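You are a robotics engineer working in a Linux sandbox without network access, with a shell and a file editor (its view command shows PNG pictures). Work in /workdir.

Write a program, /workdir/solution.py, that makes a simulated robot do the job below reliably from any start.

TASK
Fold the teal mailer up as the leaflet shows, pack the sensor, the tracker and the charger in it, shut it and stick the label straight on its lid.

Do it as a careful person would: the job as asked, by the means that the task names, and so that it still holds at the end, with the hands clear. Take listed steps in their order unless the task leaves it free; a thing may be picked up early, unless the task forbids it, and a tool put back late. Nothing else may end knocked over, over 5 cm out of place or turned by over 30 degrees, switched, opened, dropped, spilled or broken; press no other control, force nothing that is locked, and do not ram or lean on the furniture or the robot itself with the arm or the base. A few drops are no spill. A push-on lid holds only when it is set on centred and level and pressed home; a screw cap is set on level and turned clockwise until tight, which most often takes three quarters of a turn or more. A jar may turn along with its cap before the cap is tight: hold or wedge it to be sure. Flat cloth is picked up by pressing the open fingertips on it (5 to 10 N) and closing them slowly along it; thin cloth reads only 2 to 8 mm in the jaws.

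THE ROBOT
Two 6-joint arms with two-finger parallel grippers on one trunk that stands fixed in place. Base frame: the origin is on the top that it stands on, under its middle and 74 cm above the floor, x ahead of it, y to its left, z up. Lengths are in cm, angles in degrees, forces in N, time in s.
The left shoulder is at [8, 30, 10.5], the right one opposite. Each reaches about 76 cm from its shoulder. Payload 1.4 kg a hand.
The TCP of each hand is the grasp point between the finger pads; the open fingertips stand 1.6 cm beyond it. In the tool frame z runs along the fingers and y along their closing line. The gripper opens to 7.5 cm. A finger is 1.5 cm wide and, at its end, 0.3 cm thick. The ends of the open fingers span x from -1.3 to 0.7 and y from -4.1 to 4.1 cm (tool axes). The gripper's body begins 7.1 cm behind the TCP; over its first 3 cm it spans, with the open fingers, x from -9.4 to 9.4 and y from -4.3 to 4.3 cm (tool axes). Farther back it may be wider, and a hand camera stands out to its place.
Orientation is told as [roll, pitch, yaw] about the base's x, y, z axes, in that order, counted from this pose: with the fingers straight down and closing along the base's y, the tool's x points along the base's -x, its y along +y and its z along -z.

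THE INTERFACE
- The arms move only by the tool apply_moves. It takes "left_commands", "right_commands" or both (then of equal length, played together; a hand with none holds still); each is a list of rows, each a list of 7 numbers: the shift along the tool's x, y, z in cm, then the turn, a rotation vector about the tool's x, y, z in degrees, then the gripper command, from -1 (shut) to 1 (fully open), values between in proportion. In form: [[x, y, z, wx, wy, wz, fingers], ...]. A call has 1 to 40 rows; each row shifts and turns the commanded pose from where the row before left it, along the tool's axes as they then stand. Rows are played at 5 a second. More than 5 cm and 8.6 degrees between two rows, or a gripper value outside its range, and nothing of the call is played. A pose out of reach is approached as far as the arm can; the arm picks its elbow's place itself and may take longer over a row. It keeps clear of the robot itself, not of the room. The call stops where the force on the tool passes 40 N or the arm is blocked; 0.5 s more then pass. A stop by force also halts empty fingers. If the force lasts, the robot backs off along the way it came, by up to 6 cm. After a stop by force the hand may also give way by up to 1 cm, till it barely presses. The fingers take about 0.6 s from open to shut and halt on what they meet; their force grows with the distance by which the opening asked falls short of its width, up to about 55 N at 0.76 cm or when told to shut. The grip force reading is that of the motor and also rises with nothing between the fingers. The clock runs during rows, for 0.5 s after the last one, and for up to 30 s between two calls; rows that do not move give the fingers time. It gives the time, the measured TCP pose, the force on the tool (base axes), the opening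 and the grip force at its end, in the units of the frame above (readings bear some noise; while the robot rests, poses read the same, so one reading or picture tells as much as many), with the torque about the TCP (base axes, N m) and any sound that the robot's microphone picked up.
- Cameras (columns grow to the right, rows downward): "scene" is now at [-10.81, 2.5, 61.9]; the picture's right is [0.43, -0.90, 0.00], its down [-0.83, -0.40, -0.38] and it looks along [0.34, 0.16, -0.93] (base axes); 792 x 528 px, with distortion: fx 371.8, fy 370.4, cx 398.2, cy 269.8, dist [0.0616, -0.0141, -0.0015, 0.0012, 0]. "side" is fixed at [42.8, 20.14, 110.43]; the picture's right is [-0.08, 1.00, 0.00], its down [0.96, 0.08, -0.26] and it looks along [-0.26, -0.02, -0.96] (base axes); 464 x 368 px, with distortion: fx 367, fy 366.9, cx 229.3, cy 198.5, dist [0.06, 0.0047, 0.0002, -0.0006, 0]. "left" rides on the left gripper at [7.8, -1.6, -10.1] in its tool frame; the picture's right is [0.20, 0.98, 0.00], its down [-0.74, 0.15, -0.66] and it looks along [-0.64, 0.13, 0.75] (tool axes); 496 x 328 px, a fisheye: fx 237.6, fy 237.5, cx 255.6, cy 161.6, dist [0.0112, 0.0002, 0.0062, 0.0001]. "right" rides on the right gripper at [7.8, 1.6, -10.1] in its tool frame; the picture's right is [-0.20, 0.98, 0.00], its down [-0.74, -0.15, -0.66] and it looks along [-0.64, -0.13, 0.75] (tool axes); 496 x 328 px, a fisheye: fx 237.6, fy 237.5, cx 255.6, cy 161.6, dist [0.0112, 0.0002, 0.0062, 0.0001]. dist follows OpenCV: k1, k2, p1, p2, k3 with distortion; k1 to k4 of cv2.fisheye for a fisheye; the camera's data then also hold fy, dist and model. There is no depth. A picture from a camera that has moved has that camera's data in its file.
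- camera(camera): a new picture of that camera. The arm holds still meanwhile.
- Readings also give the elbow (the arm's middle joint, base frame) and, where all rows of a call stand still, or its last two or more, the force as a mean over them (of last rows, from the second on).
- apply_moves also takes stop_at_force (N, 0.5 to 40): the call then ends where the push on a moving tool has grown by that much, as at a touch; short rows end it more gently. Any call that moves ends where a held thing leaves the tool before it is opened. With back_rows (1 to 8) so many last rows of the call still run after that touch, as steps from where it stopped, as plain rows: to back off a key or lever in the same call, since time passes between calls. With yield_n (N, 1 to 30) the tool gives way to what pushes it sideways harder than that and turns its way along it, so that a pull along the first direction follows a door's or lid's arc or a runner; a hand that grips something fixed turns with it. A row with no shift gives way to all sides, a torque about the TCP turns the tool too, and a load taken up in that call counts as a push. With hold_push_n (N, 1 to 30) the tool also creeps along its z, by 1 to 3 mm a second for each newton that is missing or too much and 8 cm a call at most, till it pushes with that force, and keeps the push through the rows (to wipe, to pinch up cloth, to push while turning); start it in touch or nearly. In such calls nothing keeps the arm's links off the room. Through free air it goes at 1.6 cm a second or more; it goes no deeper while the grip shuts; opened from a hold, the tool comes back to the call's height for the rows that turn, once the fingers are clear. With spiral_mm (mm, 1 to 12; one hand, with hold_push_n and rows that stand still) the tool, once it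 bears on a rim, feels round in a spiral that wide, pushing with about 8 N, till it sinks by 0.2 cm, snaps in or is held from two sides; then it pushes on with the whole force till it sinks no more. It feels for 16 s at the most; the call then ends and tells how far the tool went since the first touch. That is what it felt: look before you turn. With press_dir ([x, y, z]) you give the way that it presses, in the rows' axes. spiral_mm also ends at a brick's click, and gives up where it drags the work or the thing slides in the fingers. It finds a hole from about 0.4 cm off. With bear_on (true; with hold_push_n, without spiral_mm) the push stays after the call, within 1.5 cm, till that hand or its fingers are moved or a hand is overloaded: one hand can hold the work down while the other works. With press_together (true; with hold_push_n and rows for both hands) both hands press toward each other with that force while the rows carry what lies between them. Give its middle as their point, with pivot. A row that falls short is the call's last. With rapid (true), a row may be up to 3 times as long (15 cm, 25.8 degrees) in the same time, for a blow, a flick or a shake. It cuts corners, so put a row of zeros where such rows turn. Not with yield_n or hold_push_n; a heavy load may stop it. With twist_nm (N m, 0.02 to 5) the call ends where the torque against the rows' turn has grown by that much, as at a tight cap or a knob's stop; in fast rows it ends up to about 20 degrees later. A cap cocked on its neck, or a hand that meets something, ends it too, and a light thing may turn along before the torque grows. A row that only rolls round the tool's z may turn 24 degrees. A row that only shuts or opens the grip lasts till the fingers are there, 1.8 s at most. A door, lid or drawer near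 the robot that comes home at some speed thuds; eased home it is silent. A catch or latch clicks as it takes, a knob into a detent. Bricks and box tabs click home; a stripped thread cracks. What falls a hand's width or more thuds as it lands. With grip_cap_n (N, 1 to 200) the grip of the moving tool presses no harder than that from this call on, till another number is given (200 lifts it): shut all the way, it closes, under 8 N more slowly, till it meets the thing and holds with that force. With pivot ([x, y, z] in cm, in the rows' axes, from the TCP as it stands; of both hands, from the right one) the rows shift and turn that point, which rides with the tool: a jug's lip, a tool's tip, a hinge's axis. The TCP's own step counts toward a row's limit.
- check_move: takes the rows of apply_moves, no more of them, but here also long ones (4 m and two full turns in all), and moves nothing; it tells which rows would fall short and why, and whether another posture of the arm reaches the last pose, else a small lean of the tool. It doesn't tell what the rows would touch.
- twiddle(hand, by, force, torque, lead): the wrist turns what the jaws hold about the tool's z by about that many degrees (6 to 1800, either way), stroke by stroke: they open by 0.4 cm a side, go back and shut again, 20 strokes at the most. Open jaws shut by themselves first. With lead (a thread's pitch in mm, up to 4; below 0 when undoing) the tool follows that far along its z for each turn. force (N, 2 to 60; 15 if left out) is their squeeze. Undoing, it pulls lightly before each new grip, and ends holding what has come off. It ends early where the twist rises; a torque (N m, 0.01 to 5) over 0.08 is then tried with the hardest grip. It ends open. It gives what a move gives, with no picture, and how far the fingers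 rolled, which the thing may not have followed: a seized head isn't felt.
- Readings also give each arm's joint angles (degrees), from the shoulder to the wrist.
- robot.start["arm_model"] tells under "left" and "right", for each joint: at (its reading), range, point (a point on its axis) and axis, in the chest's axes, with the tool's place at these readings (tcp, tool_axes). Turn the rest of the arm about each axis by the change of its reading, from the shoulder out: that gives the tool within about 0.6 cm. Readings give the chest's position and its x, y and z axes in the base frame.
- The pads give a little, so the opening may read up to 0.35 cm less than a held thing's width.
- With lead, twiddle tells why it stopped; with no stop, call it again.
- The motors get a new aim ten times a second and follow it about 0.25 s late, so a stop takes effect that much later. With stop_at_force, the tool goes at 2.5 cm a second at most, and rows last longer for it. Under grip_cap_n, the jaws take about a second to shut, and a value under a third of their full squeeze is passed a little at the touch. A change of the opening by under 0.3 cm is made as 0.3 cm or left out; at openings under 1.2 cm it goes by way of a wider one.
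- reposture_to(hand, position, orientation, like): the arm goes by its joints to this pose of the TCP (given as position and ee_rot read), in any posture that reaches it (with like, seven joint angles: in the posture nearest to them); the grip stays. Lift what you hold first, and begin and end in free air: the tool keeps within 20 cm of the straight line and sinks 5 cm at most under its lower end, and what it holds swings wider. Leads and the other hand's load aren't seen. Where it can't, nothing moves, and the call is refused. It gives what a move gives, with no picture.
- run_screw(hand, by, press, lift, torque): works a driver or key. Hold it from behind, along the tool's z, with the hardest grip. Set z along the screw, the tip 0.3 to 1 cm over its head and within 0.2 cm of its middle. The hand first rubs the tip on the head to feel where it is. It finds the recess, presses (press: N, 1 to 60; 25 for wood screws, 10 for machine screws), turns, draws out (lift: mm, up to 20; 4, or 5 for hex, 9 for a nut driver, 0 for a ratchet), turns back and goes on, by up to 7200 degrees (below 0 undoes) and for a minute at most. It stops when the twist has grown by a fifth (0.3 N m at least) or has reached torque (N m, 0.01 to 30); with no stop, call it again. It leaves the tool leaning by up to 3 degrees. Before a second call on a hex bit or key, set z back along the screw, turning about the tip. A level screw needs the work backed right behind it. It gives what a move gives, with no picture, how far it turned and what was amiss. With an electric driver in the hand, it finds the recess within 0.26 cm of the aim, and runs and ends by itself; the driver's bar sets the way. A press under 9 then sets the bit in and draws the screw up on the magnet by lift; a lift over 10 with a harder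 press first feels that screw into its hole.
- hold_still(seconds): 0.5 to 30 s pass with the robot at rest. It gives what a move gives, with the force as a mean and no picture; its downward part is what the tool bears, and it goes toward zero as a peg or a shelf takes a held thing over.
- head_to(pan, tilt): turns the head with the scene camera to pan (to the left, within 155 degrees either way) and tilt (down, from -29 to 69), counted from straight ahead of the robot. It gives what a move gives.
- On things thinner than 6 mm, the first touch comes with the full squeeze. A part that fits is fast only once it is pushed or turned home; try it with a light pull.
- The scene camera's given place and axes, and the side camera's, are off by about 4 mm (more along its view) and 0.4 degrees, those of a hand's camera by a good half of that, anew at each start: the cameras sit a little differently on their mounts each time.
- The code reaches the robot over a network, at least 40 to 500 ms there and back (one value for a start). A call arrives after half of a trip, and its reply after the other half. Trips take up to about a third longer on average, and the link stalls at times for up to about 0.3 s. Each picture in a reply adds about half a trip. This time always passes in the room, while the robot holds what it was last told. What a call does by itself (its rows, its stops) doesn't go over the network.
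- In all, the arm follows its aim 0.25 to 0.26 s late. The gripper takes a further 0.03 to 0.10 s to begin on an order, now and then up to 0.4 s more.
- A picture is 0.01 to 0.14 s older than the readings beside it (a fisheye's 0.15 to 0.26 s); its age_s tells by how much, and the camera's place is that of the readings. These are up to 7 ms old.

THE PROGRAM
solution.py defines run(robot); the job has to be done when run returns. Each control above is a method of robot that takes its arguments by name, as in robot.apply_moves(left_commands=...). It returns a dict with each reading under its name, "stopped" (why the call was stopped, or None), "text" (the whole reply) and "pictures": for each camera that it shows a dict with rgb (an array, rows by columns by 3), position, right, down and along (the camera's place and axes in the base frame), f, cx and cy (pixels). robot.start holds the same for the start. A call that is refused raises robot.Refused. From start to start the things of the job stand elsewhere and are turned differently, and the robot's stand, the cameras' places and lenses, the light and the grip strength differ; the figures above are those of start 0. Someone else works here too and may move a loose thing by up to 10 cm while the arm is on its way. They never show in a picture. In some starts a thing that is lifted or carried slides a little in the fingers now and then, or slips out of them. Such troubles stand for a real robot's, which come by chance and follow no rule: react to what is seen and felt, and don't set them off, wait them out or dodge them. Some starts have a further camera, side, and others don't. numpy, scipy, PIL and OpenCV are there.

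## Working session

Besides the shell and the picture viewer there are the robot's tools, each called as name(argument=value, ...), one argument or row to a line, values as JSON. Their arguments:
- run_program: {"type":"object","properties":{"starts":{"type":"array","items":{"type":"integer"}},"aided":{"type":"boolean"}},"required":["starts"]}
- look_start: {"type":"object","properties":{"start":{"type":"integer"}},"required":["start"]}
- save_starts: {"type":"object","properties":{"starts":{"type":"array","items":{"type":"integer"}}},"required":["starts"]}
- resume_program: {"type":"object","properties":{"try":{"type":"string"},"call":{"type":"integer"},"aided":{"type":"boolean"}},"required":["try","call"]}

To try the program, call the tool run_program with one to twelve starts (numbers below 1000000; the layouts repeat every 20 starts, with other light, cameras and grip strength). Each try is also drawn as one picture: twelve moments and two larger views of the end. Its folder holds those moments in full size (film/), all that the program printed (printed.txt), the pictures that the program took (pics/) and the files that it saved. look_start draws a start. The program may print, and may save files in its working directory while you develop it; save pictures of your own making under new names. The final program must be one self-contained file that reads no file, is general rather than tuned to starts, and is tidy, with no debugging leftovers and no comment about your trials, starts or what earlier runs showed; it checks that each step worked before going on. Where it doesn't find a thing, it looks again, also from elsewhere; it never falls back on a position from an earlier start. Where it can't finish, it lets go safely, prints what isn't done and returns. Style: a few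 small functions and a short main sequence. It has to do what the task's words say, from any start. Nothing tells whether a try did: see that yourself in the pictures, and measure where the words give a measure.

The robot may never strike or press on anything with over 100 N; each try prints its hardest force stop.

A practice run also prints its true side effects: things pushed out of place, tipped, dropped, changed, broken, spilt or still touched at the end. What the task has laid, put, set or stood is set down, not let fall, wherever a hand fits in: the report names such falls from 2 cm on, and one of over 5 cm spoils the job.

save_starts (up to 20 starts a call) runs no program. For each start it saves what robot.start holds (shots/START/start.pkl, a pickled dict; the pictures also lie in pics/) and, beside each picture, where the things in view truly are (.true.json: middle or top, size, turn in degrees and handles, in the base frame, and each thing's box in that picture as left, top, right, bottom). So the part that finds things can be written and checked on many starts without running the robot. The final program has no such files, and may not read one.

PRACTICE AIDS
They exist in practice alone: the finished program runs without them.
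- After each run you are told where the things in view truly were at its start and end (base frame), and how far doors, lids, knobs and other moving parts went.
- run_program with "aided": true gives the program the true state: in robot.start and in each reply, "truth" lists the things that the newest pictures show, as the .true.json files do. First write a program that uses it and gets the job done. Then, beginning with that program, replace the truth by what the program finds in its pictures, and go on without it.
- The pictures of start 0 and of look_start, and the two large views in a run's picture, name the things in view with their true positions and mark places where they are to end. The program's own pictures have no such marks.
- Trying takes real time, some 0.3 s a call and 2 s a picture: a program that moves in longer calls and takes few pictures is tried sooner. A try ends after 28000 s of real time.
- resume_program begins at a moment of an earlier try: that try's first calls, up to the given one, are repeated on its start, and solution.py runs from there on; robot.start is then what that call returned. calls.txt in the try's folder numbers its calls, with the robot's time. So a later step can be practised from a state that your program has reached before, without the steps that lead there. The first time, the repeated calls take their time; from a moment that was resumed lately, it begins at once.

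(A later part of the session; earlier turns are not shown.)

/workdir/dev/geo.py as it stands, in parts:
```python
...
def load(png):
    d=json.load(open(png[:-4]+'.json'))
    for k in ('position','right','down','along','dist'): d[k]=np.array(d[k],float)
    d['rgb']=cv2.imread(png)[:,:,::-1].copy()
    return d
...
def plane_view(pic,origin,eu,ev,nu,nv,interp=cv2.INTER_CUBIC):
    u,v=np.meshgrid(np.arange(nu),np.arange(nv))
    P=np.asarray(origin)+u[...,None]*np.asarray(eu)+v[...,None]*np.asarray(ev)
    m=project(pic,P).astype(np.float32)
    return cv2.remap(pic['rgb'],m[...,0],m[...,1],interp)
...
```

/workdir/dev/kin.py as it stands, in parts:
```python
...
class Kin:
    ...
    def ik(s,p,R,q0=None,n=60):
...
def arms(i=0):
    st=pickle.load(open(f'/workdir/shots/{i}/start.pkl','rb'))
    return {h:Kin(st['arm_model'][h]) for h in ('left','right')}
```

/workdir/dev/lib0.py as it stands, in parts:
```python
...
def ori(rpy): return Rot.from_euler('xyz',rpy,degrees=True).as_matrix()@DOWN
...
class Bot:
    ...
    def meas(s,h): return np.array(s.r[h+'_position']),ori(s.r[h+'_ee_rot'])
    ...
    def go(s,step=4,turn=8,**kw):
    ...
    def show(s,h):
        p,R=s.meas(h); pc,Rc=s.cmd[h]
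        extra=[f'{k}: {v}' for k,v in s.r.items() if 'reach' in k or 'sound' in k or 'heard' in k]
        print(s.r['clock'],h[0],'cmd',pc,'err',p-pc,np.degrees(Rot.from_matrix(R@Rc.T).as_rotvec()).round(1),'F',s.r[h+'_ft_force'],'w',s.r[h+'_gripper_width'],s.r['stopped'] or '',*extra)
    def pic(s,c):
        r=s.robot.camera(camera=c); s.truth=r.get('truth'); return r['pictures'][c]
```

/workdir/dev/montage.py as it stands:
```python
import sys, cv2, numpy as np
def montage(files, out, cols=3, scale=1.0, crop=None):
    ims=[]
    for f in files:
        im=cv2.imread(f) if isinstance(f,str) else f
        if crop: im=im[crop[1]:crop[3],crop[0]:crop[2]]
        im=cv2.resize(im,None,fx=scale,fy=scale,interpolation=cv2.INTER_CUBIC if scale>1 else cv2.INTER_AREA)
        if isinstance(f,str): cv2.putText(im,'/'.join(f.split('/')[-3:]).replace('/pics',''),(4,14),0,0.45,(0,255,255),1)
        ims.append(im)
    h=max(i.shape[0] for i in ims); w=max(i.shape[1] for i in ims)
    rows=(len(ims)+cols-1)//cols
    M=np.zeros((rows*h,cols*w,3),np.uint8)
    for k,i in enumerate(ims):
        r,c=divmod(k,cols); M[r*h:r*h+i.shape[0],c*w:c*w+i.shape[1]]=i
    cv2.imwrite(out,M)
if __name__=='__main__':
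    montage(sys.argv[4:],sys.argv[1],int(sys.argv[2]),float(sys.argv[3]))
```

run_program(
  starts=[11],
  aided=true,
)

```text
start 11: the program ran to its end; ended at 26 s after 39 calls; force stops 0; side effects: none; picture: runs/005_start11/film.png
truly, at the start (base frame, cm): teal mailer middle [25.8, 9.1, 0.2], turned 92.0 degrees; sensor middle [24.7, -21.1, 0.9], turned 88.0 degrees; teal mailer inside top [25.4, 9.1, 0.3], turned 92.0 degrees; tracker middle [13.4, -19.8, 0.9], turned 118.0 degrees; charger middle [1.3, -14.4, 0.9], turned 87.0 degrees; label middle [13.2, 53.2, 7.5], turned 119.0 degrees; teal mailer right front ear middle [34.1, 21.3, 0.2], turned to -0.0 degrees (shut 90.0, open 0.0); teal mailer right inner wall middle [25.3, 29.0, 0.2], turned to 0.0 degrees (shut 90.0, open 0.0); teal mailer right wall top middle [25.4, 25.6, 0.2], turned to 0.0 degrees (shut 90.0, open 0.0); teal mailer right outer wall middle [25.5, 22.1, 0.2], turned to -0.0 degrees (shut 90.0, open 0.0); teal mailer front wall middle [34.6, 9.3, 0.2], turned to -0.0 degrees (shut 90.0, open 0.0); teal mailer left inner wall middle [26.4, -10.8, 0.2], turned to 0.0 degrees (shut 90.0, open 0.0); teal mailer right back ear middle [16.8, 20.8, 0.2], turned to 0.0 degrees (shut 90.0, open 0.0); teal mailer left wall top middle [26.3, -7.4, 0.2], turned to 0.0 degrees (shut 90.0, open 0.0); teal mailer left front ear middle [34.8, -2.6, 0.2], turned to -0.0 degrees (shut 90.0, open 0.0); teal mailer left outer wall middle [26.2, -3.9, 0.2], turned to -0.0 degrees (shut 90.0, open 0.0)
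truly, at the end (base frame, cm): teal mailer middle [25.8, 9.1, 0.2], turned 92.0 degrees; sensor middle [24.7, -21.1, 0.9], turned 88.0 degrees; teal mailer inside top [25.4, 9.1, 0.3], turned 92.0 degrees; tracker middle [13.4, -19.8, 0.9], turned 118.0 degrees; charger middle [1.3, -14.4, 0.9], turned 87.0 degrees; label middle [13.2, 53.2, 7.5], turned 119.0 degrees; teal mailer right front ear middle [34.1, 21.3, 0.2], turned to -0.0 degrees (shut 90.0, open 0.0); teal mailer right inner wall middle [25.3, 29.0, 0.2], turned to 0.0 degrees (shut 90.0, open 0.0); teal mailer right wall top middle [25.4, 25.6, 0.2], turned to 0.0 degrees (shut 90.0, open 0.0); teal mailer right outer wall middle [25.5, 22.1, 0.2], turned to -0.0 degrees (shut 90.0, open 0.0); teal mailer right back ear middle [16.8, 20.8, 0.2], turned to 0.0 degrees (shut 90.0, open 0.0); teal mailer front wall middle [34.6, 9.3, 0.2], turned to -0.0 degrees (shut 90.0, open 0.0); teal mailer left inner wall middle [26.4, -10.8, 0.2], turned to 0.0 degrees (shut 90.0, open 0.0); teal mailer back wall middle [17.0, 8.8, 0.2], turned to -0.0 degrees (shut 90.0, open 0.0); teal mailer right lid wing middle [8.0, 19.6, 0.2], turned to 0.0 degrees (shut 90.0, open 0.0); teal mailer left wall top middle [26.3, -7.4, 0.2], turned to 0.0 degrees (shut 90.0, open 0.0)
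truly, parts that move: teal mailer right front ear turns from 90 (shut) to 0 (open) degrees: -0 at the start, -0 to -0 on the way, -0 at the end; teal mailer right inner wall turns from 90 (shut) to 0 (open) degrees: 0 at the start, 0 to 0 on the way, 0 at the end; teal mailer right wall top turns from 90 (shut) to 0 (open) degrees: 0 at the start, 0 to 0 on the way, 0 at the end; teal mailer right outer wall turns from 90 (shut) to 0 (open) degrees: -0 at the start, -0 to -0 on the way, -0 at the end; teal mailer front wall turns from 90 (shut) to 0 (open) degrees: -0 at the start, -0 to -0 on the way, -0 at the end; teal mailer left inner wall turns from 90 (shut) to 0 (open) degrees: 0 at the start, 0 to 0 on the way, 0 at the end; teal mailer right back ear turns from 90 (shut) to 0 (open) degrees: 0 at the start, 0 to 0 on the way, 0 at the end; teal mailer left wall top turns from 90 (shut) to 0 (open) degrees: 0 at the start, 0 to 0 on the way, 0 at the end
hort: row 1 (row 1: the arm would meet the robot's body; short by 12.7 cm and 29.0 degrees; no clear posture reaches the last pose from here; it does with the tool turned by [8.0, 28.0, -7.0] degrees about the base axes)
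[10 12  2] [0, -20, -75] left hand would fall short: row 1 (row 1: the arm would meet the robot's body; short by 16.9 cm and 40.0 degrees; no clear posture reaches the last pose from here; it does with the tool turned by [14.0, 4.0, 0.0] degrees about the base axes)
[20 30  2] [0, -20, 0] left hand would fall short: row 1 (row 1: the arm would meet the robot's body; short by 6.8 cm and 0.0 degrees; no clear posture reaches the last pose from here; it does with the tool turned by [20.0, 21.0, 7.0] degrees about the base axes)
[16 30  2] [0, 0, 0] left hand would fall short: row 1 (row 1: the arm would meet the robot's body; short by 7.5 cm and 7.0 degrees; no clear posture reaches the last pose from here; it does with the tool turned by [21.0, 21.0, 0.0] degrees about the base axes)
[14 24  2] [0, 0, -30] left hand would fall short: row 1 (row 1: the arm would meet the robot's body; short by 10.0 cm and 15.0 degrees; no clear posture reaches the last pose from here; it does with the tool turned by [15.0, 26.0, 0.0] degrees about the base axes)
[ 2 13  2] [0, -10, -90] left hand would fall short: row 1 (row 1: the arm would meet the robot's body; short by 23.7 cm and 57.0 degrees; another posture of the arm reaches the last pose)
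[ 1 12  2] [0, 0, -90] left hand would fall short: row 1 (row 1: the arm would meet the robot's body; short by 24.0 cm and 57.0 degrees; no clear posture reaches the last pose from here; it does with the tool turned by [-15.0, 0.0, 0.0] degrees about the base axes)
[4 9 2] [0, 0, -90] left hand would fall short: row 1 (row 1: the arm would meet the robot's body; short by 19.7 cm and 48.0 degrees; no clear posture reaches the last pose from here; it does with the tool turned by [-21.0, 21.0, 0.0] degrees about the base axes)
[ 0 15  2] [0, 0, -90] left hand would fall short: row 1 (row 1: the arm would meet the robot's body; short by 24.6 cm and 59.0 degrees; no clear posture reaches the last pose from here; it does with the tool turned by [0.0, 15.0, 0.0] degrees about the base axes)
[8 8 8] [0, -30, -80] left hand would fall short: row 1 (row 1: the arm would meet the robot's body; short by 15.6 cm and 36.0 degrees; another posture of the arm reaches the last pose)
[ 22 -10   2] [0, -40, -60] every row is in reach
```

```bash
cd /workdir; ls runs/005_start11; head -c 1500 runs/005_start11/printed.txt; python3 - <<'E'
import sys; sys.path.insert(0,'dev')
from geo import *
from montage import montage
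ims=[]
S=28
for n in 'abcd':
    pic,(p,R)=pickle.load(open(f'runs/005_start11/{n}.pkl','rb'))
    e=R[:,0] if n in 'ab' else R[:,1]
    im=plane_view(pic,p-12*e-22*R[:,2],e/S,R[:,2]/S,24*S,26*S)[:,:,::-1].copy()
    im=(255*(im/255.)**0.6).astype(np.uint8)
    for k in range(-10,12,2):
        cv2.line(im,((12+k)*S,0),((12+k)*S,26*S),(0,255,255) if k==0 else (160,160,160),1); cv2.putText(im,str(k),((12+k)*S,12),0,0.45,(0,0,255),1)
    for k in range(-20,4,2):
        cv2.line(im,(0,(22+k)*S),(24*S,(22+k)*S),(0,255,255) if k==0 else (160,160,160),1); cv2.putText(im,str(k),(0,(22+k)*S),0,0.45,(0,0,255),1)
    ims.append(im); print(n,R.T@(pic['position']-p))
montage(ims,'view/m1.png',2,1)
E
```

```text
a.pkl
b.pkl
c.pkl
calls.txt
d.pkl
film
film.png
pics
printed.txt
solution.py
2.5 r cmd [ 30. -35.  14.] err [-0.76  0.01  0.27] [-0.4  1.9 -2. ] F [1.3, 0.5, 3.1] w 7.51 
7.3 l cmd [22.  0. 30.] err [0.31 0.64 0.2 ] [-0.7  2.   2.2] F [-0.2, 0.0, 2.9] w 0.0 
8.1 l cmd [22.  0. 30.] err [0.08 0.32 0.54] [-0.7  0.6  0.9] F [0.0, 0.1, 2.8] w 0.0 
13.5 l cmd [22.  0. 30.] err [ 0.13 -0.12 -0.3 ] [ 2.  -1.4  0.4] F [-0.6, -3.3, 3.2] w 0.0 
14.3 l cmd [22.  0. 30.] err [ 0.08 -0.13 -0.01] [ 0.7 -0.2  0.4] F [0.7, -3.1, 3.3] w 0.0 
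17.6 l cmd [22.  0. 30.] err [-0.22  0.01 -0.56] [-1.   1.5 -0.8] F [0.5, 2.8, -4.2] w 0.0 
18.4 l cmd [22.  0. 30.] err [-0.09  0.15 -0.55] [-0.3  0.6 -0.3] F [0.4, 2.4, -4.0] w 0.0 
19.7 l cmd [22.  0. 30.] err [-0.1   0.17 -0.57] [-0.2  0.7 -0.1] F [1.2, 3.0, -5.0] w 7.51 
20.6 l cmd [22.  0. 30.] err [-0.1   0.17 -0.56] [-0.2  0.7 -0.1] F [0.4, 2.0, -3.9] w 7.51 
23.7 l cmd [34. 30. 12.] err [-0.07 -0.56 -0.66] [-1.4 -0.3 -0. ] F [-3.2, -1.2, -3.9] w 7.51 
[20 16  2] [0, -20, -45] left hand would fall short: row 1 (row 1: the arm would meet the robot's body; short by 4.5 cm and 10.0 degrees; no clear posture reaches the last pose from here; it does with the tool turned by [0.0, 15.0, -4.0] degrees about the base axes)
[14 16  2] [0, -20, -60] left hand would fall short: row 1 (row 1: the arm would meet the robot's body; short by 12.7 cm and 29.0 degrees; no clear posture reaches the last pose from here; it does with the tool turned by [8.0, 28.0, -7.0] degrees about the base axes)
[10 12  2] [0, -20, -75] left hand would fall a [-28.48238042  30.90183215 -16.23169972]
b [ 27.63044491 -31.90681182 -16.81556343]
c [-31.99741408 -28.49292006 -15.88124676]
d [-31.98610248 -28.43282864 -16.01144291]
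```

View /workdir/view/m1.png

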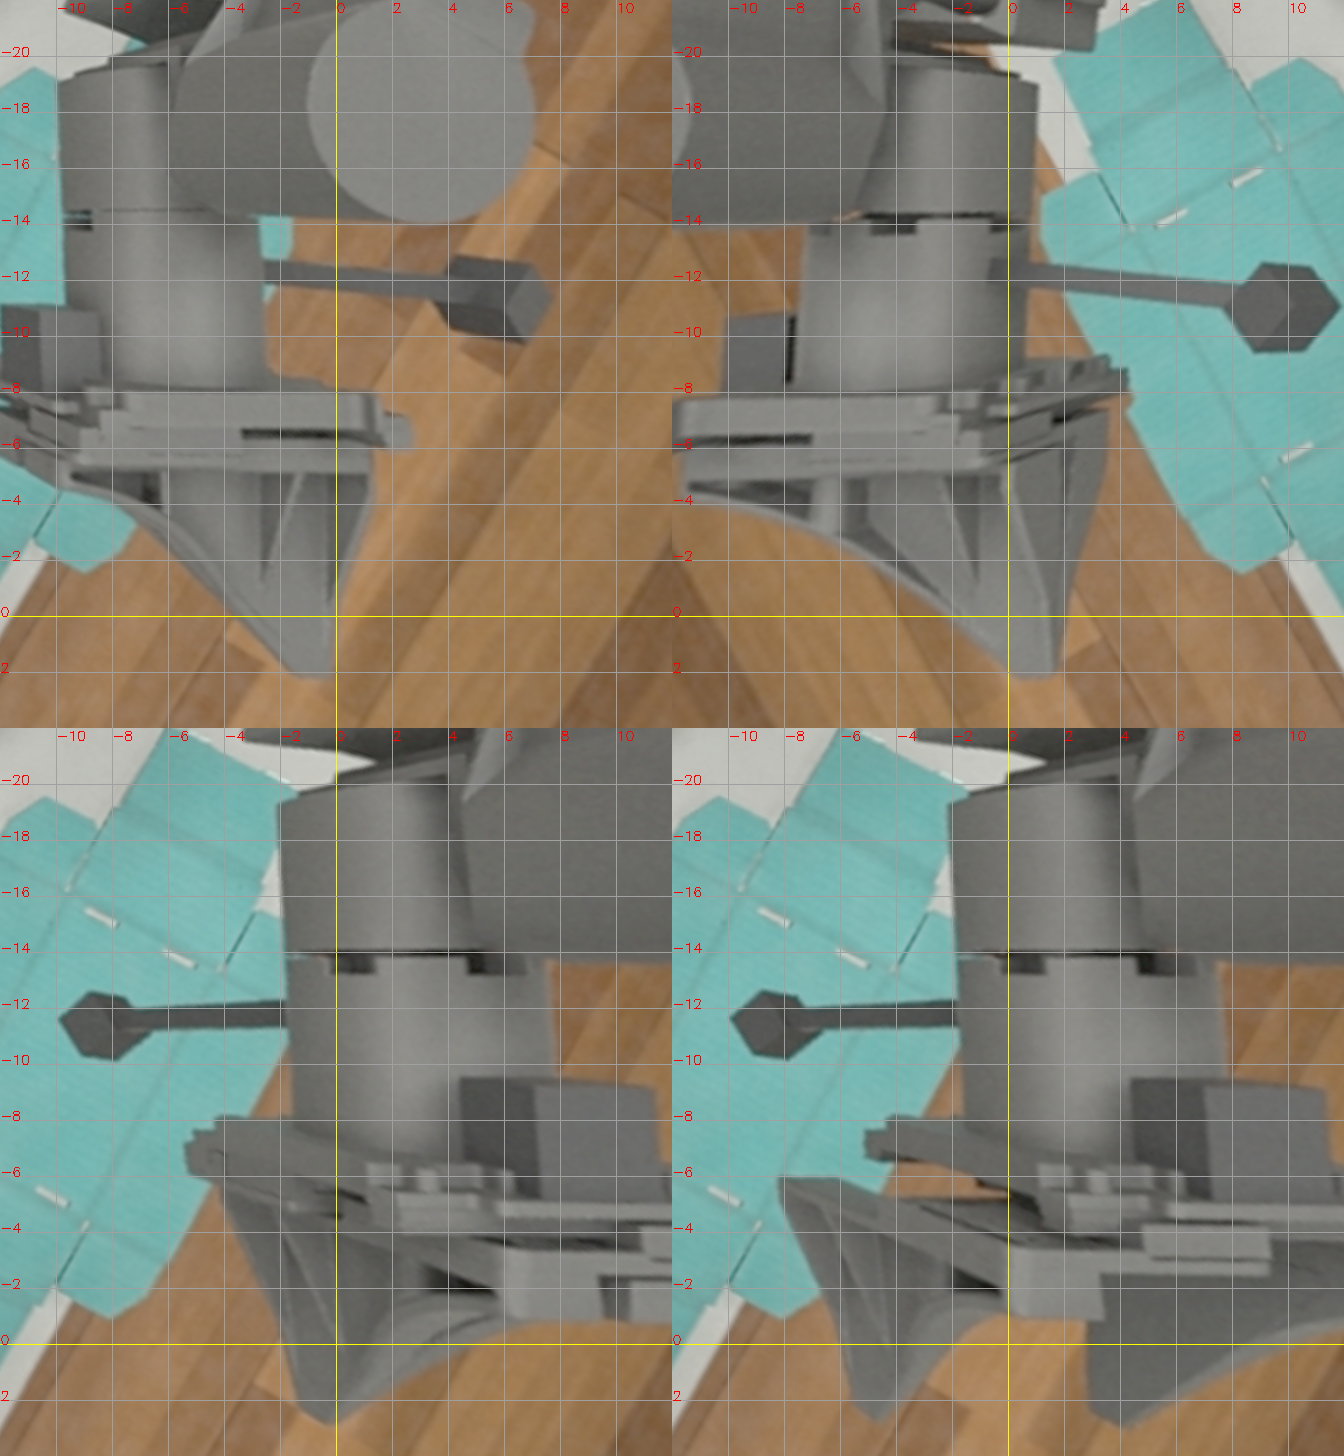

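```bash
cd /workdir
cat >> dev/lib0.py <<'E'
def unit(v): v=np.array(v,float); return v/np.linalg.norm(v)
def frame(z,x):
    z=unit(z); x=unit(np.array(x,float)-z*np.dot(x,z)); return np.column_stack([x,np.cross(z,x),z])
def rot(axis,deg): return Rot.from_rotvec(unit(axis)*np.radians(deg)).as_matrix()
def angles(b,c='scene'):
    b.pic(c)
    print('   TRUTH',{t['name'][12:] or 'box':t.get('now',(t.get('centre'),t.get('yaw'),t.get('tilt'))) for t in b.truth if t['name'].startswith('teal') and 'inside' not in t['name']})
E
python3 - <<'E'
import sys; sys.path.insert(0,'dev')
from kin import *
exec(open('dev/lib0.py').read())
A=arms(11)
for h,s in (('left',-1),('right',1)):
  for roll in (0,20,40,60):
    for tilt in (20,40,60):
        R=rot([0,1,0],roll)@ori([0,-tilt,90*s])
        print(h,roll,tilt,[A[h].ik(np.array([37.7,y,0.]),R)[0].round() if A[h].ik(np.array([37.7,y,0.]),R)[1]<.1 else None for y in (3,15)])
E
```

```text
left 0 20 [array([ 39.,  31.,  94.,  43.,  75., -49.]), array([ 23.,  19., 110.,  42.,  72., -66.])]
left 0 40 [array([ 32.,  23., 110.,  23.,  57., -51.]), array([ 14.,  17., 118.,  34.,  51., -72.])]
left 0 60 [array([ 25.,  22., 124.,  -2.,  38., -47.]), array([  5.,  20., 123.,  29.,  30., -80.])]
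left 20 20 [array([ 34.,  47.,  68.,  69.,  62., -54.]), array([ 20.,  36.,  87.,  69.,  65., -69.])]
left 20 40 [array([ 28.,  37.,  89.,  48.,  46., -52.]), array([ 12.,  33.,  96.,  61.,  47., -75.])]
left 20 60 [array([ 22.,  31., 108.,  20.,  30., -44.]), array([  4.,  33., 104.,  55.,  29., -81.])]
left 40 20 [None, None]
left 40 40 [array([ 25.,  56.,  63.,  78.,  38., -58.]), array([ 10.,  52.,  72.,  88.,  44., -78.])]
left 40 60 [array([ 21.,  44.,  90.,  45.,  23., -45.]), array([  4.,  49.,  85.,  81.,  28., -83.])]
left 60 20 [None, None]
left 60 40 [None, None]
left 60 60 [array([ 19.,  61.,  68.,  77.,  16., -53.]), None]
right 0 20 [array([ 45.,  39.,  81.,  46.,  76., -43.]), array([ 54.,  71.,  21.,  72.,  78., -34.])]
right 0 40 [array([ 39.,  29., 102.,  21.,  60., -43.]), array([ 50.,  46.,  74.,  27.,  66., -33.])]
right 0 60 [array([ 33.,  27., 118.,  -9.,  44., -37.]), array([ 46.,  40.,  98.,  -9.,  53., -26.])]
right 20 20 [array([ 40.,  57.,  51.,  74.,  62., -47.]), None]
right 20 40 [array([ 35.,  42.,  81.,  45.,  47., -43.]), array([ 45.,  61.,  47.,  51.,  50., -30.])]
right 20 60 [array([ 30.,  35., 104.,  10.,  33., -31.]), array([ 42.,  47.,  85.,   4.,  41., -15.])]
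right 40 20 [None, None]
right 40 40 [array([ 32.,  61.,  52.,  75.,  36., -47.]), None]
right 40 60 [array([ 28.,  45.,  89.,  28.,  24., -27.]), array([40., 55., 73., 13., 29., -3.])]
right 60 20 [None, None]
right 60 40 [None, None]
right 60 60 [array([ 26.,  58.,  71.,  52.,  14., -28.]), array([38., 64., 63., 16., 18., 12.])]
```

```bash
cd /workdir; cat >> dev/lib0.py <<'E'
TIP=np.array([-0.15,0,1.6])
def tip(p,R,g=-1): return (np.array(p,float)-R@TIP,R,g)
def path(b,**kw):
    T={h:kw.pop(h) for h in ('left','right') if h in kw}
    rows={h+'_commands':[] for h in T}
    for k in range(max(len(v) for v in T.values())):
        n=1
        for h,v in T.items():
            p,R,g=v[min(k,len(v)-1)]
            n=max(n,int(np.ceil(np.linalg.norm(p-b.cmd[h][0])/4)),int(np.ceil(np.degrees(Rot.from_matrix(b.cmd[h][1].T@R).magnitude())/8)))
        for h,v in T.items():
            p,R,g=v[min(k,len(v)-1)]
            rows[h+'_commands']+=b.rows(h,np.array(p,float),R,g,n); b.cmd[h]=(np.array(p,float),R); b.g[h]=g
    N=len(next(iter(rows.values())))
    for a in range(0,N,40):
        b.r=b.robot.apply_moves(**{k:v[a:a+40] for k,v in rows.items()},**kw)
    for h in T: b.show(h)
E
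cat > dev/exp.py <<'E'
def run(robot):
    b=Bot(robot)
    robot.head_to(pan=0,tilt=69)
    c=np.array([25.8,9.1,0]); B=rot([0,0,1],2)
    W=lambda u,v,z:c+B@[u,v,z]
    Rr=B@ori([0,-30,90]); Rl=B@rot([0,1,0],20)@ori([0,-40,-90])
    b.go(right=tip(W(-3.5,-4,5),Rr),left=tip(W(14,5,4),Rl))
    for z in (2,1,0.5,0,-0.5):
        b.go(right=tip(W(-3.5,-4,z),Rr))
    b.go(left=tip(W(13.5,5,-1.5),Rl)); b.pic('left')
    b.go(left=tip(W(11.3,5,-1.5),Rl)); angles(b); b.pic('left')
    def arc(a,r): return W(5.65+r*np.cos(np.radians(a)),5,0.15+r*np.sin(np.radians(a)))
    path(b,left=[tip(arc(a,5.3),Rl) for a in (-10,0,10,20,30,40)]); angles(b); b.pic('left')
    path(b,left=[tip(arc(a,4.5),Rl) for a in (30,20,10,0,-10)]); angles(b)
    for top in (60,90,120,145):
        path(b,left=[tip(arc(a,4.5),Rl) for a in range(0,top+1,10)]); angles(b)
        path(b,left=[tip(arc(a,4.5),Rl) for a in range(top,-1,-10)]); angles(b)
    robot.hold_still(seconds=20); angles(b)
E
cat dev/lib0.py dev/exp.py > solution.py
```

```text
(no output)
```

run_program(
  starts=[11],
  aided=true,
)

```text
start 11: the program ran to its end; ended at 60 s after 35 calls; force stops 0; side effects: kit mailer is still touched; kit mailer front is still touched; picture: runs/006_start11/film.png
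truly, at the start (base frame, cm): teal mailer middle [25.8, 9.1, 0.2], turned 92.0 degrees; sensor middle [24.7, -21.1, 0.9], turned 88.0 degrees; teal mailer inside top [25.4, 9.1, 0.3], turned 92.0 degrees; tracker middle [13.4, -19.8, 0.9], turned 118.0 degrees; charger middle [1.3, -14.4, 0.9], turned 87.0 degrees; label middle [13.2, 53.2, 7.5], turned 119.0 degrees; teal mailer right front ear middle [34.1, 21.3, 0.2], turned to -0.0 degrees (shut 90.0, open 0.0); teal mailer right inner wall middle [25.3, 29.0, 0.2], turned to 0.0 degrees (shut 90.0, open 0.0); teal mailer right wall top middle [25.4, 25.6, 0.2], turned to 0.0 degrees (shut 90.0, open 0.0); teal mailer right outer wall middle [25.5, 22.1, 0.2], turned to -0.0 degrees (shut 90.0, open 0.0); teal mailer front wall middle [34.6, 9.3, 0.2], turned to -0.0 degrees (shut 90.0, open 0.0); teal mailer left inner wall middle [26.4, -10.8, 0.2], turned to 0.0 degrees (shut 90.0, open 0.0); teal mailer right back ear middle [16.8, 20.8, 0.2], turned to 0.0 degrees (shut 90.0, open 0.0); teal mailer left wall top middle [26.3, -7.4, 0.2], turned to 0.0 degrees (shut 90.0, open 0.0); teal mailer left front ear middle [34.8, -2.6, 0.2], turned to -0.0 degrees (shut 90.0, open 0.0); teal mailer left outer wall middle [26.2, -3.9, 0.2], turned to -0.0 degrees (shut 90.0, open 0.0)
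truly, at the end (base frame, cm): teal mailer middle [24.7, 9.9, 0.2], turned 98.0 degrees; sensor middle [24.7, -21.1, 0.9], turned 88.0 degrees; teal mailer inside top [24.3, 9.8, 0.3], turned 98.0 degrees; tracker middle [13.4, -19.8, 0.9], turned 118.0 degrees; charger middle [1.3, -14.4, 0.9], turned 87.0 degrees; label middle [13.2, 53.2, 7.5], turned 119.0 degrees; teal mailer front wall middle [33.4, 11.0, 0.2], turned to -0.0 degrees (shut 90.0, open 0.0); teal mailer left outer wall middle [26.4, -3.0, 0.2], turned to 0.2 degrees (shut 90.0, open 0.0); teal mailer back wall middle [15.9, 8.7, 0.2], turned to 0.0 degrees (shut 90.0, open 0.0); teal mailer left back ear middle [17.7, -3.2, 0.2], turned to 0.1 degrees (shut 90.0, open 0.0); teal mailer right front ear middle [31.6, 22.9, 0.2], turned to 0.1 degrees (shut 90.0, open 0.0); teal mailer left wall top middle [26.9, -6.5, 0.2], turned to -0.0 degrees (shut 90.0, open 0.0); teal mailer left front ear middle [34.9, -0.9, 0.2], turned to 0.1 degrees (shut 90.0, open 0.0); teal mailer right outer wall middle [22.9, 22.7, 0.2], turned to 0.0 degrees (shut 90.0, open 0.0); teal mailer left inner wall middle [27.4, -9.9, 0.2], turned to -0.0 degrees (shut 90.0, open 0.0); teal mailer left lid wing middle [8.8, -3.4, 0.2], turned to 0.1 degrees (shut 90.0, open 0.0)
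truly, parts that move: teal mailer right front ear turns from 90 (shut) to 0 (open) degrees: -0 at the start, -0 to 0.1 on the way, 0.1 at the end; teal mailer right inner wall turns from 90 (shut) to 0 (open) degrees: 0 at the start, 0 to 0 on the way, 0 at the end; teal mailer right wall top turns from 90 (shut) to 0 (open) degrees: 0 at the start, 0 to 0 on the way, 0 at the end; teal mailer right outer wall turns from 90 (shut) to 0 (open) degrees: -0 at the start, -0 to -0 on the way, 0 at the end; teal mailer front wall turns from 90 (shut) to 0 (open) degrees: -0 at the start, -0.1 to 13.5 on the way, -0 at the end; teal mailer left inner wall turns from 90 (shut) to 0 (open) degrees: 0 at the start, 0 to 0 on the way, -0 at the end; teal mailer right back ear turns from 90 (shut) to 0 (open) degrees: 0 at the start, 0 to 0 on the way, 0 at the end; teal mailer left wall top turns from 90 (shut) to 0 (open) degrees: 0 at the start, 0 to 0 on the way, -0 at the end
, 'left lid wing': 0.0}
21.7 l cmd [31.62 15.45  5.71] err [ 3.86  1.74 -1.16] [ 3.4 -8.3 -0.1] F [11.2, 5.9, -0.6] w 0.0 
   TRUTH {'box': ([24.7, 9.7, 0.7], 97.0, 6), 'front wall': 13.5, 'right front ear': 0.1, 'left outer wall': 1.0, 'back wall': 5.9, 'left back ear': 0.1, 'left wall top': 0.0, 'left front ear': 0.1, 'right outer wall': 0.0, 'left inner wall': 0.0, 'left lid wing': 0.0}
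24.5 l cmd [36.12 15.61  1.21] err [-0.95  0.22  0.94] [1.2 1.5 0.1] F [-5.2, 0.9, 4.9] w 0.0 
   TRUTH {'box': ([24.6, 9.8, 0.2], 98.0, 0), 'front wall': -0.1, 'left outer wall': 0.2, 'back wall': 0.0, 'right front ear': 0.1, 'left back ear': 0.1, 'left wall top': 0.0, 'left front ear': 0.1, 'right outer wall': 0.0, 'left inner wall': 0.0, 'left lid wing': 0.1}
27.9 l cmd [29.37 15.37  5.11] err [ 0.22  0.48 -0.29] [ 1.1  0.8 -0.3] F [6.3, 1.9, 1.1] w 0.0 
   TRUTH {'box': ([24.6, 9.8, 0.2], 98.0, 0), 'front wall': -0.0, 'left outer wall': 0.2, 'back wall': 0.0, 'left back ear': 0.1, 'right front ear': 0.1, 'right outer wall': 0.0, 'left wall top': 0.0, 'left front ear': 0.1, 'right wall top': 0.0, 'left inner wall': 0.0}
31.3 l cmd [36.12 15.61  1.21] err [-0.94  0.    0.94] [0.7 1.5 0.2] F [-4.3, 0.2, 3.1] w 0.0 
   TRUTH {'box': ([24.6, 9.8, 0.2], 98.0, 0), 'front wall': -0.0, 'left outer wall': 0.2, 'back wall': 0.0, 'right front ear': 0.1, 'left back ear': 0.1, 'left wall top': 0.0, 'left front ear': 0.1, 'right outer wall': 0.0, 'left inner wall': 0.0, 'left lid wing': 0.1}
35.0 l cmd [28.17 15.33  4.1 ] err [ 0.16  0.34 -0.18] [ 0.8  1.  -0.2] F [5.5, 1.4, 0.8] w 0.0 
   TRUTH {'box': ([24.6, 9.8, 0.2], 98.0, 0), 'front wall': -0.0, 'left outer wall': 0.2, 'back wall': 0.0, 'left back ear': 0.1, 'right front ear': 0.1, 'right outer wall': 0.0, 'left wall top': 0.0, 'right wall top': 0.0, 'left front ear': 0.1, 'left inner wall': 0.0}
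38.8 l cmd [36.1  15.61  1.6 ] err [-0.84 -0.05  0.56] [ 0.6  1.2 -0. ] F [-4.6, -0.3, 1.6] w 0.0 
   TRUTH {'box': ([24.6, 9.8, 0.2], 98.0, 0), 'front wall': -0.0, 'left outer wall': 0.2, 'back wall': 0.0, 'left back ear': 0.1, 'right front ear': 0.1, 'left wall top': 0.0, 'left front ear': 0.1, 'right outer wall': 0.0, 'left inner wall': 0.0, 'left lid wing': 0.1}
   TRUTH {'box': ([24.7, 9.9, 0.2], 98.0, 0), 'front wall': -0.0, 'left outer wall': 0.2, 'back wall': 0.0, 'left back ear': 0.1, 'right front ear': 0.1, 'left wall top': -0.0, 'left front ear': 0.1, 'right outer wall': 0.0, 'left inner wall': -0.0, 'left lid wing': 0.1}
```

```bash
cd /workdir; head -18 runs/006_start11/printed.txt | cut -c1-200; python3 dev/montage.py view/m1.png 3 1.2 $(ls runs/006_start11/pics/*left.png | grep -v 000_ | sort)
```

```text
4.3 l cmd [39.96 15.74  5.06] err [-0.09  0.71 -0.11] [2.1 0.5 2.1] F [-7.0, 0.3, -0.9] w 0.0 
4.3 r cmd [22.47  4.05  6.31] err [-0.07 -0.83  0.19] [-1.2  0.7 -2.1] F [-1.3, -2.5, -0.4] w 0.0 
5.2 r cmd [22.47  4.05  3.31] err [ 0.18 -0.38  0.62] [-0.8 -0.  -1.3] F [1.2, -0.2, 2.4] w 0.0 
6.0 r cmd [22.47  4.05  2.31] err [ 0.31 -0.06  0.91] [-0.1 -0.4 -1.1] F [-0.2, 0.4, 3.2] w 0.0 
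6.8 r cmd [22.47  4.05  1.81] err [ 0.34 -0.    0.9 ] [ 0.1 -0.5 -1.2] F [0.9, 0.0, 1.3] w 0.0 
7.7 r cmd [22.47  4.05  1.31] err [0.39 0.13 1.22] [ 0.3 -0.7 -1.2] F [0.9, -1.2, 5.7] w 0.0 
8.5 r cmd [22.47  4.05  0.81] err [0.4  0.13 1.68] [ 0.4 -0.7 -1.2] F [0.5, -0.5, 9.9] w 0.0 
9.5 l cmd [39.46 15.72 -0.44] err [-0.13  0.55  0.59] [1.3 1.  0.6] F [0.3, 1.1, 2.0] w 0.0 
10.4 l cmd [37.26 15.65 -0.44] err [ 0.73  0.68 -0.64] [ 1.1 -0.3  0.3] F [7.2, 1.2, -1.1] w 0.0 
   TRUTH {'box': ([25.7, 9.2, 0.2], 92.0, 0), 'right front ear': 0.1, 'front wall': 0.1, 'left outer wall': 0.1, 'back wall': 0.0, 'left back ear': 0.1, 'left wall top': 0.0, 'left front ear': 0.1, 'r
12.6 l cmd [35.68 15.59  4.62] err [ 1.43  0.81 -1.76] [ 1.2 -2.8 -0.2] F [3.4, 2.5, -4.5] w 0.0 
   TRUTH {'box': ([25.5, 9.4, 0.5], 94.0, 4), 'front wall': 9.2, 'right front ear': 0.1, 'left outer wall': 0.5, 'back wall': 3.8, 'left back ear': 0.1, 'left wall top': 0.0, 'left front ear': 0.1, 'r
14.5 l cmd [36.05 15.6   0.43] err [1.24 0.72 0.62] [ 1.2 -3.4 -0.2] F [1.4, 1.9, 3.4] w 0.0 
   TRUTH {'box': ([25.5, 9.4, 0.2], 94.0, 0), 'front wall': 0.7, 'right front ear': 0.1, 'left outer wall': 0.5, 'back wall': 0.0, 'left back ear': 0.1, 'left wall top': 0.0, 'left front ear': 0.1, 'r
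16.7 l cmd [33.87 15.53  5.11] err [ 2.78  1.01 -1.19] [ 1.5 -5.5 -0.2] F [9.6, 3.5, -2.3] w 0.0 
   TRUTH {'box': ([25.3, 9.5, 0.7], 94.0, 5), 'front wall': 11.1, 'right front ear': 0.1, 'left outer wall': 0.8, 'back wall': 5.3, 'left back ear': 0.1, 'left wall top': 0.0, 'left front ear': 0.1, '
18.9 l cmd [36.12 15.61  1.21] err [0.91 0.81 0.27] [ 2.2 -3.  -0.3] F [-1.0, 2.2, 1.1] w 0.0 
   TRUTH {'box': ([25.3, 9.5, 0.2], 94.0, 0), 'front wall': 2.7, 'right front ear': 0.1, 'left outer wall': 0.8, 'back wall': 0.0, 'left back ear': 0.1, 'left wall top': 0.0, 'left front ear': 0.1, 'r
```

View /workdir/view/m1.png

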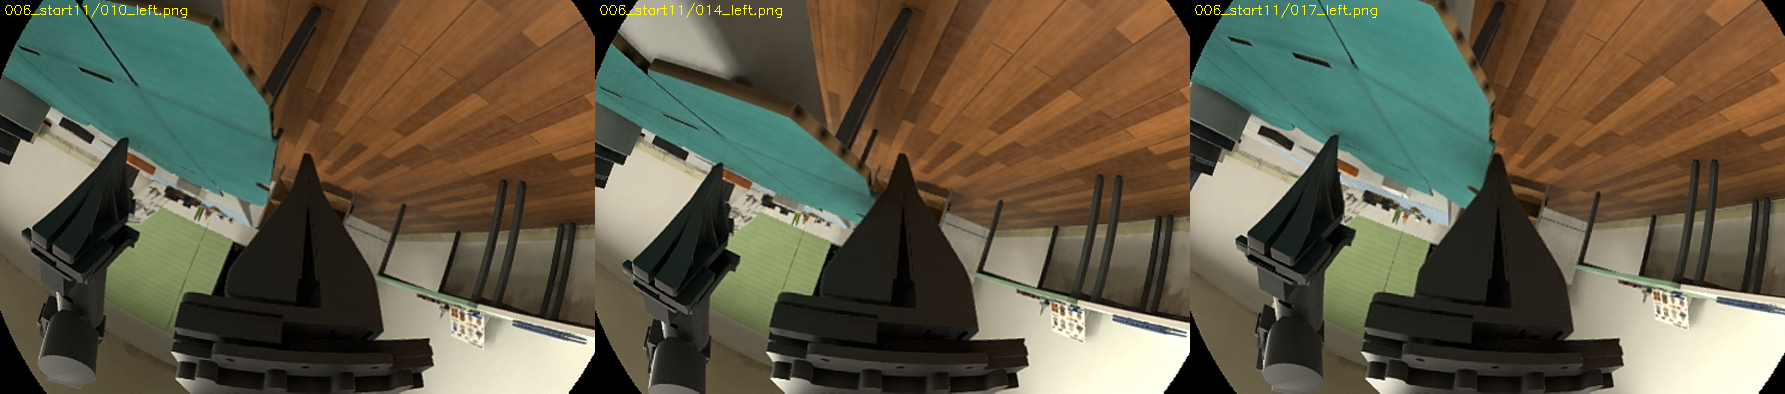

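View /workdir/runs/006_start11/film.png

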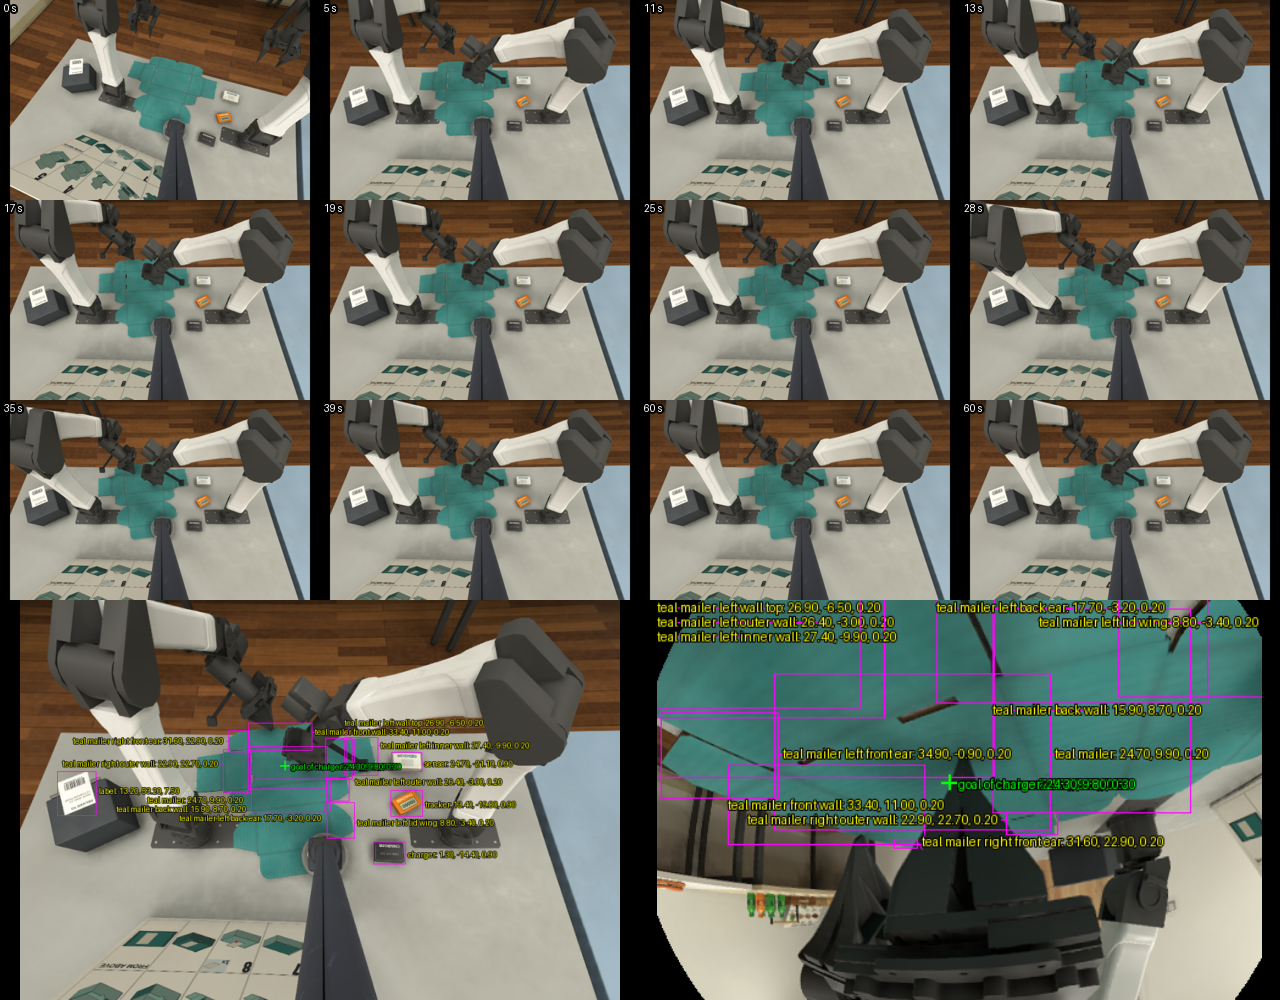

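```bash
cd /workdir; cat >> dev/lib0.py <<'E'
def servo(b,h,goal,n=1,gain=0.8,lim=5.0,quiet=False):
    p,R,g=goal
    if not hasattr(b,'off'): b.off={k:(np.zeros(3),np.zeros(3)) for k in b.cmd}
    for i in range(n):
        op,ow=b.off[h]
        pc,Rc=p+op,Rot.from_rotvec(ow).as_matrix()@R
        m=max(1,int(np.ceil(np.linalg.norm(pc-b.cmd[h][0])/3)),int(np.ceil(np.degrees(Rot.from_matrix(b.cmd[h][1].T@Rc).magnitude())/8)))
        b.r=b.robot.apply_moves(**{h+'_commands':b.rows(h,pc,Rc,g,m)+[[0]*6+[g]]}); b.cmd[h]=(pc,Rc)
        pm,Rm=b.meas(h); e=p-pm; w=Rot.from_matrix(R@Rm.T).as_rotvec()
        op=op+gain*e; op*=min(1,lim/np.linalg.norm(op)); ow=ow+gain*w; ow*=min(1,0.3/np.linalg.norm(ow))
        b.off[h]=(op,ow)
    if not quiet: print(b.r['clock'],h[0],'goal',p,'err',-e,np.degrees(-w).round(1),'off',pc-p,'F',b.r[h+'_ft_force'],b.r['stopped'] or '')
def angles(b,c='scene',only=None):
    b.pic(c)
    print('   T',{t['name'][12:] or 'box':t.get('now',(t.get('centre'),t.get('yaw'),t.get('tilt'))) for t in b.truth if t['name'].startswith('teal') and 'inside' not in t['name'] and abs(t.get('now',9))>0.5})
E
cat > dev/exp.py <<'E'
def run(robot):
    b=Bot(robot)
    robot.head_to(pan=0,tilt=69)
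    c=np.array([25.8,9.1,0]); B=rot([0,0,1],2)
    W=lambda u,v,z:c+B@[u,v,z]
    Rr=B@rot([0,1,0],-10)@ori([0,-30,90]); Rl=B@rot([0,1,0],30)@ori([0,-45,-90])
    b.go(right=tip(W(0,-2,5),Rr),left=tip(W(14,4,4),Rl))
    for z in (2,0,-1.2):
        b.go(right=tip(W(0,-2,z),Rr))
    servo(b,'left',tip(W(13.5,4,-1.0),Rl),2)
    servo(b,'left',tip(W(11.5,4,-1.0),Rl),2); angles(b)
    def arc(a,r): return W(5.65+r*np.cos(np.radians(a)),4,0.15+r*np.sin(np.radians(a)))
    for a in (0,12,24,36,48,60):
        servo(b,'left',tip(arc(a,5.6-a/60),Rl),2,lim=3); angles(b)
    def back(top):
        for a in range(top-15,9,-15): servo(b,'left',tip(arc(a,4.6),Rl),1,quiet=True)
        servo(b,'left',tip(arc(0,4.6)+[0,0,0.5],Rl),1); angles(b)
    back(60)
    for top in (90,120,150):
        for a in range(15,top+1,15): servo(b,'left',tip(arc(a,4.6),Rl),1,quiet=True)
        servo(b,'left',tip(arc(top,4.6),Rl),1); angles(b)
        back(top)
    robot.hold_still(seconds=20); angles(b)
E
cat dev/lib0.py dev/exp.py > solution.py
```

```text
(no output)
```

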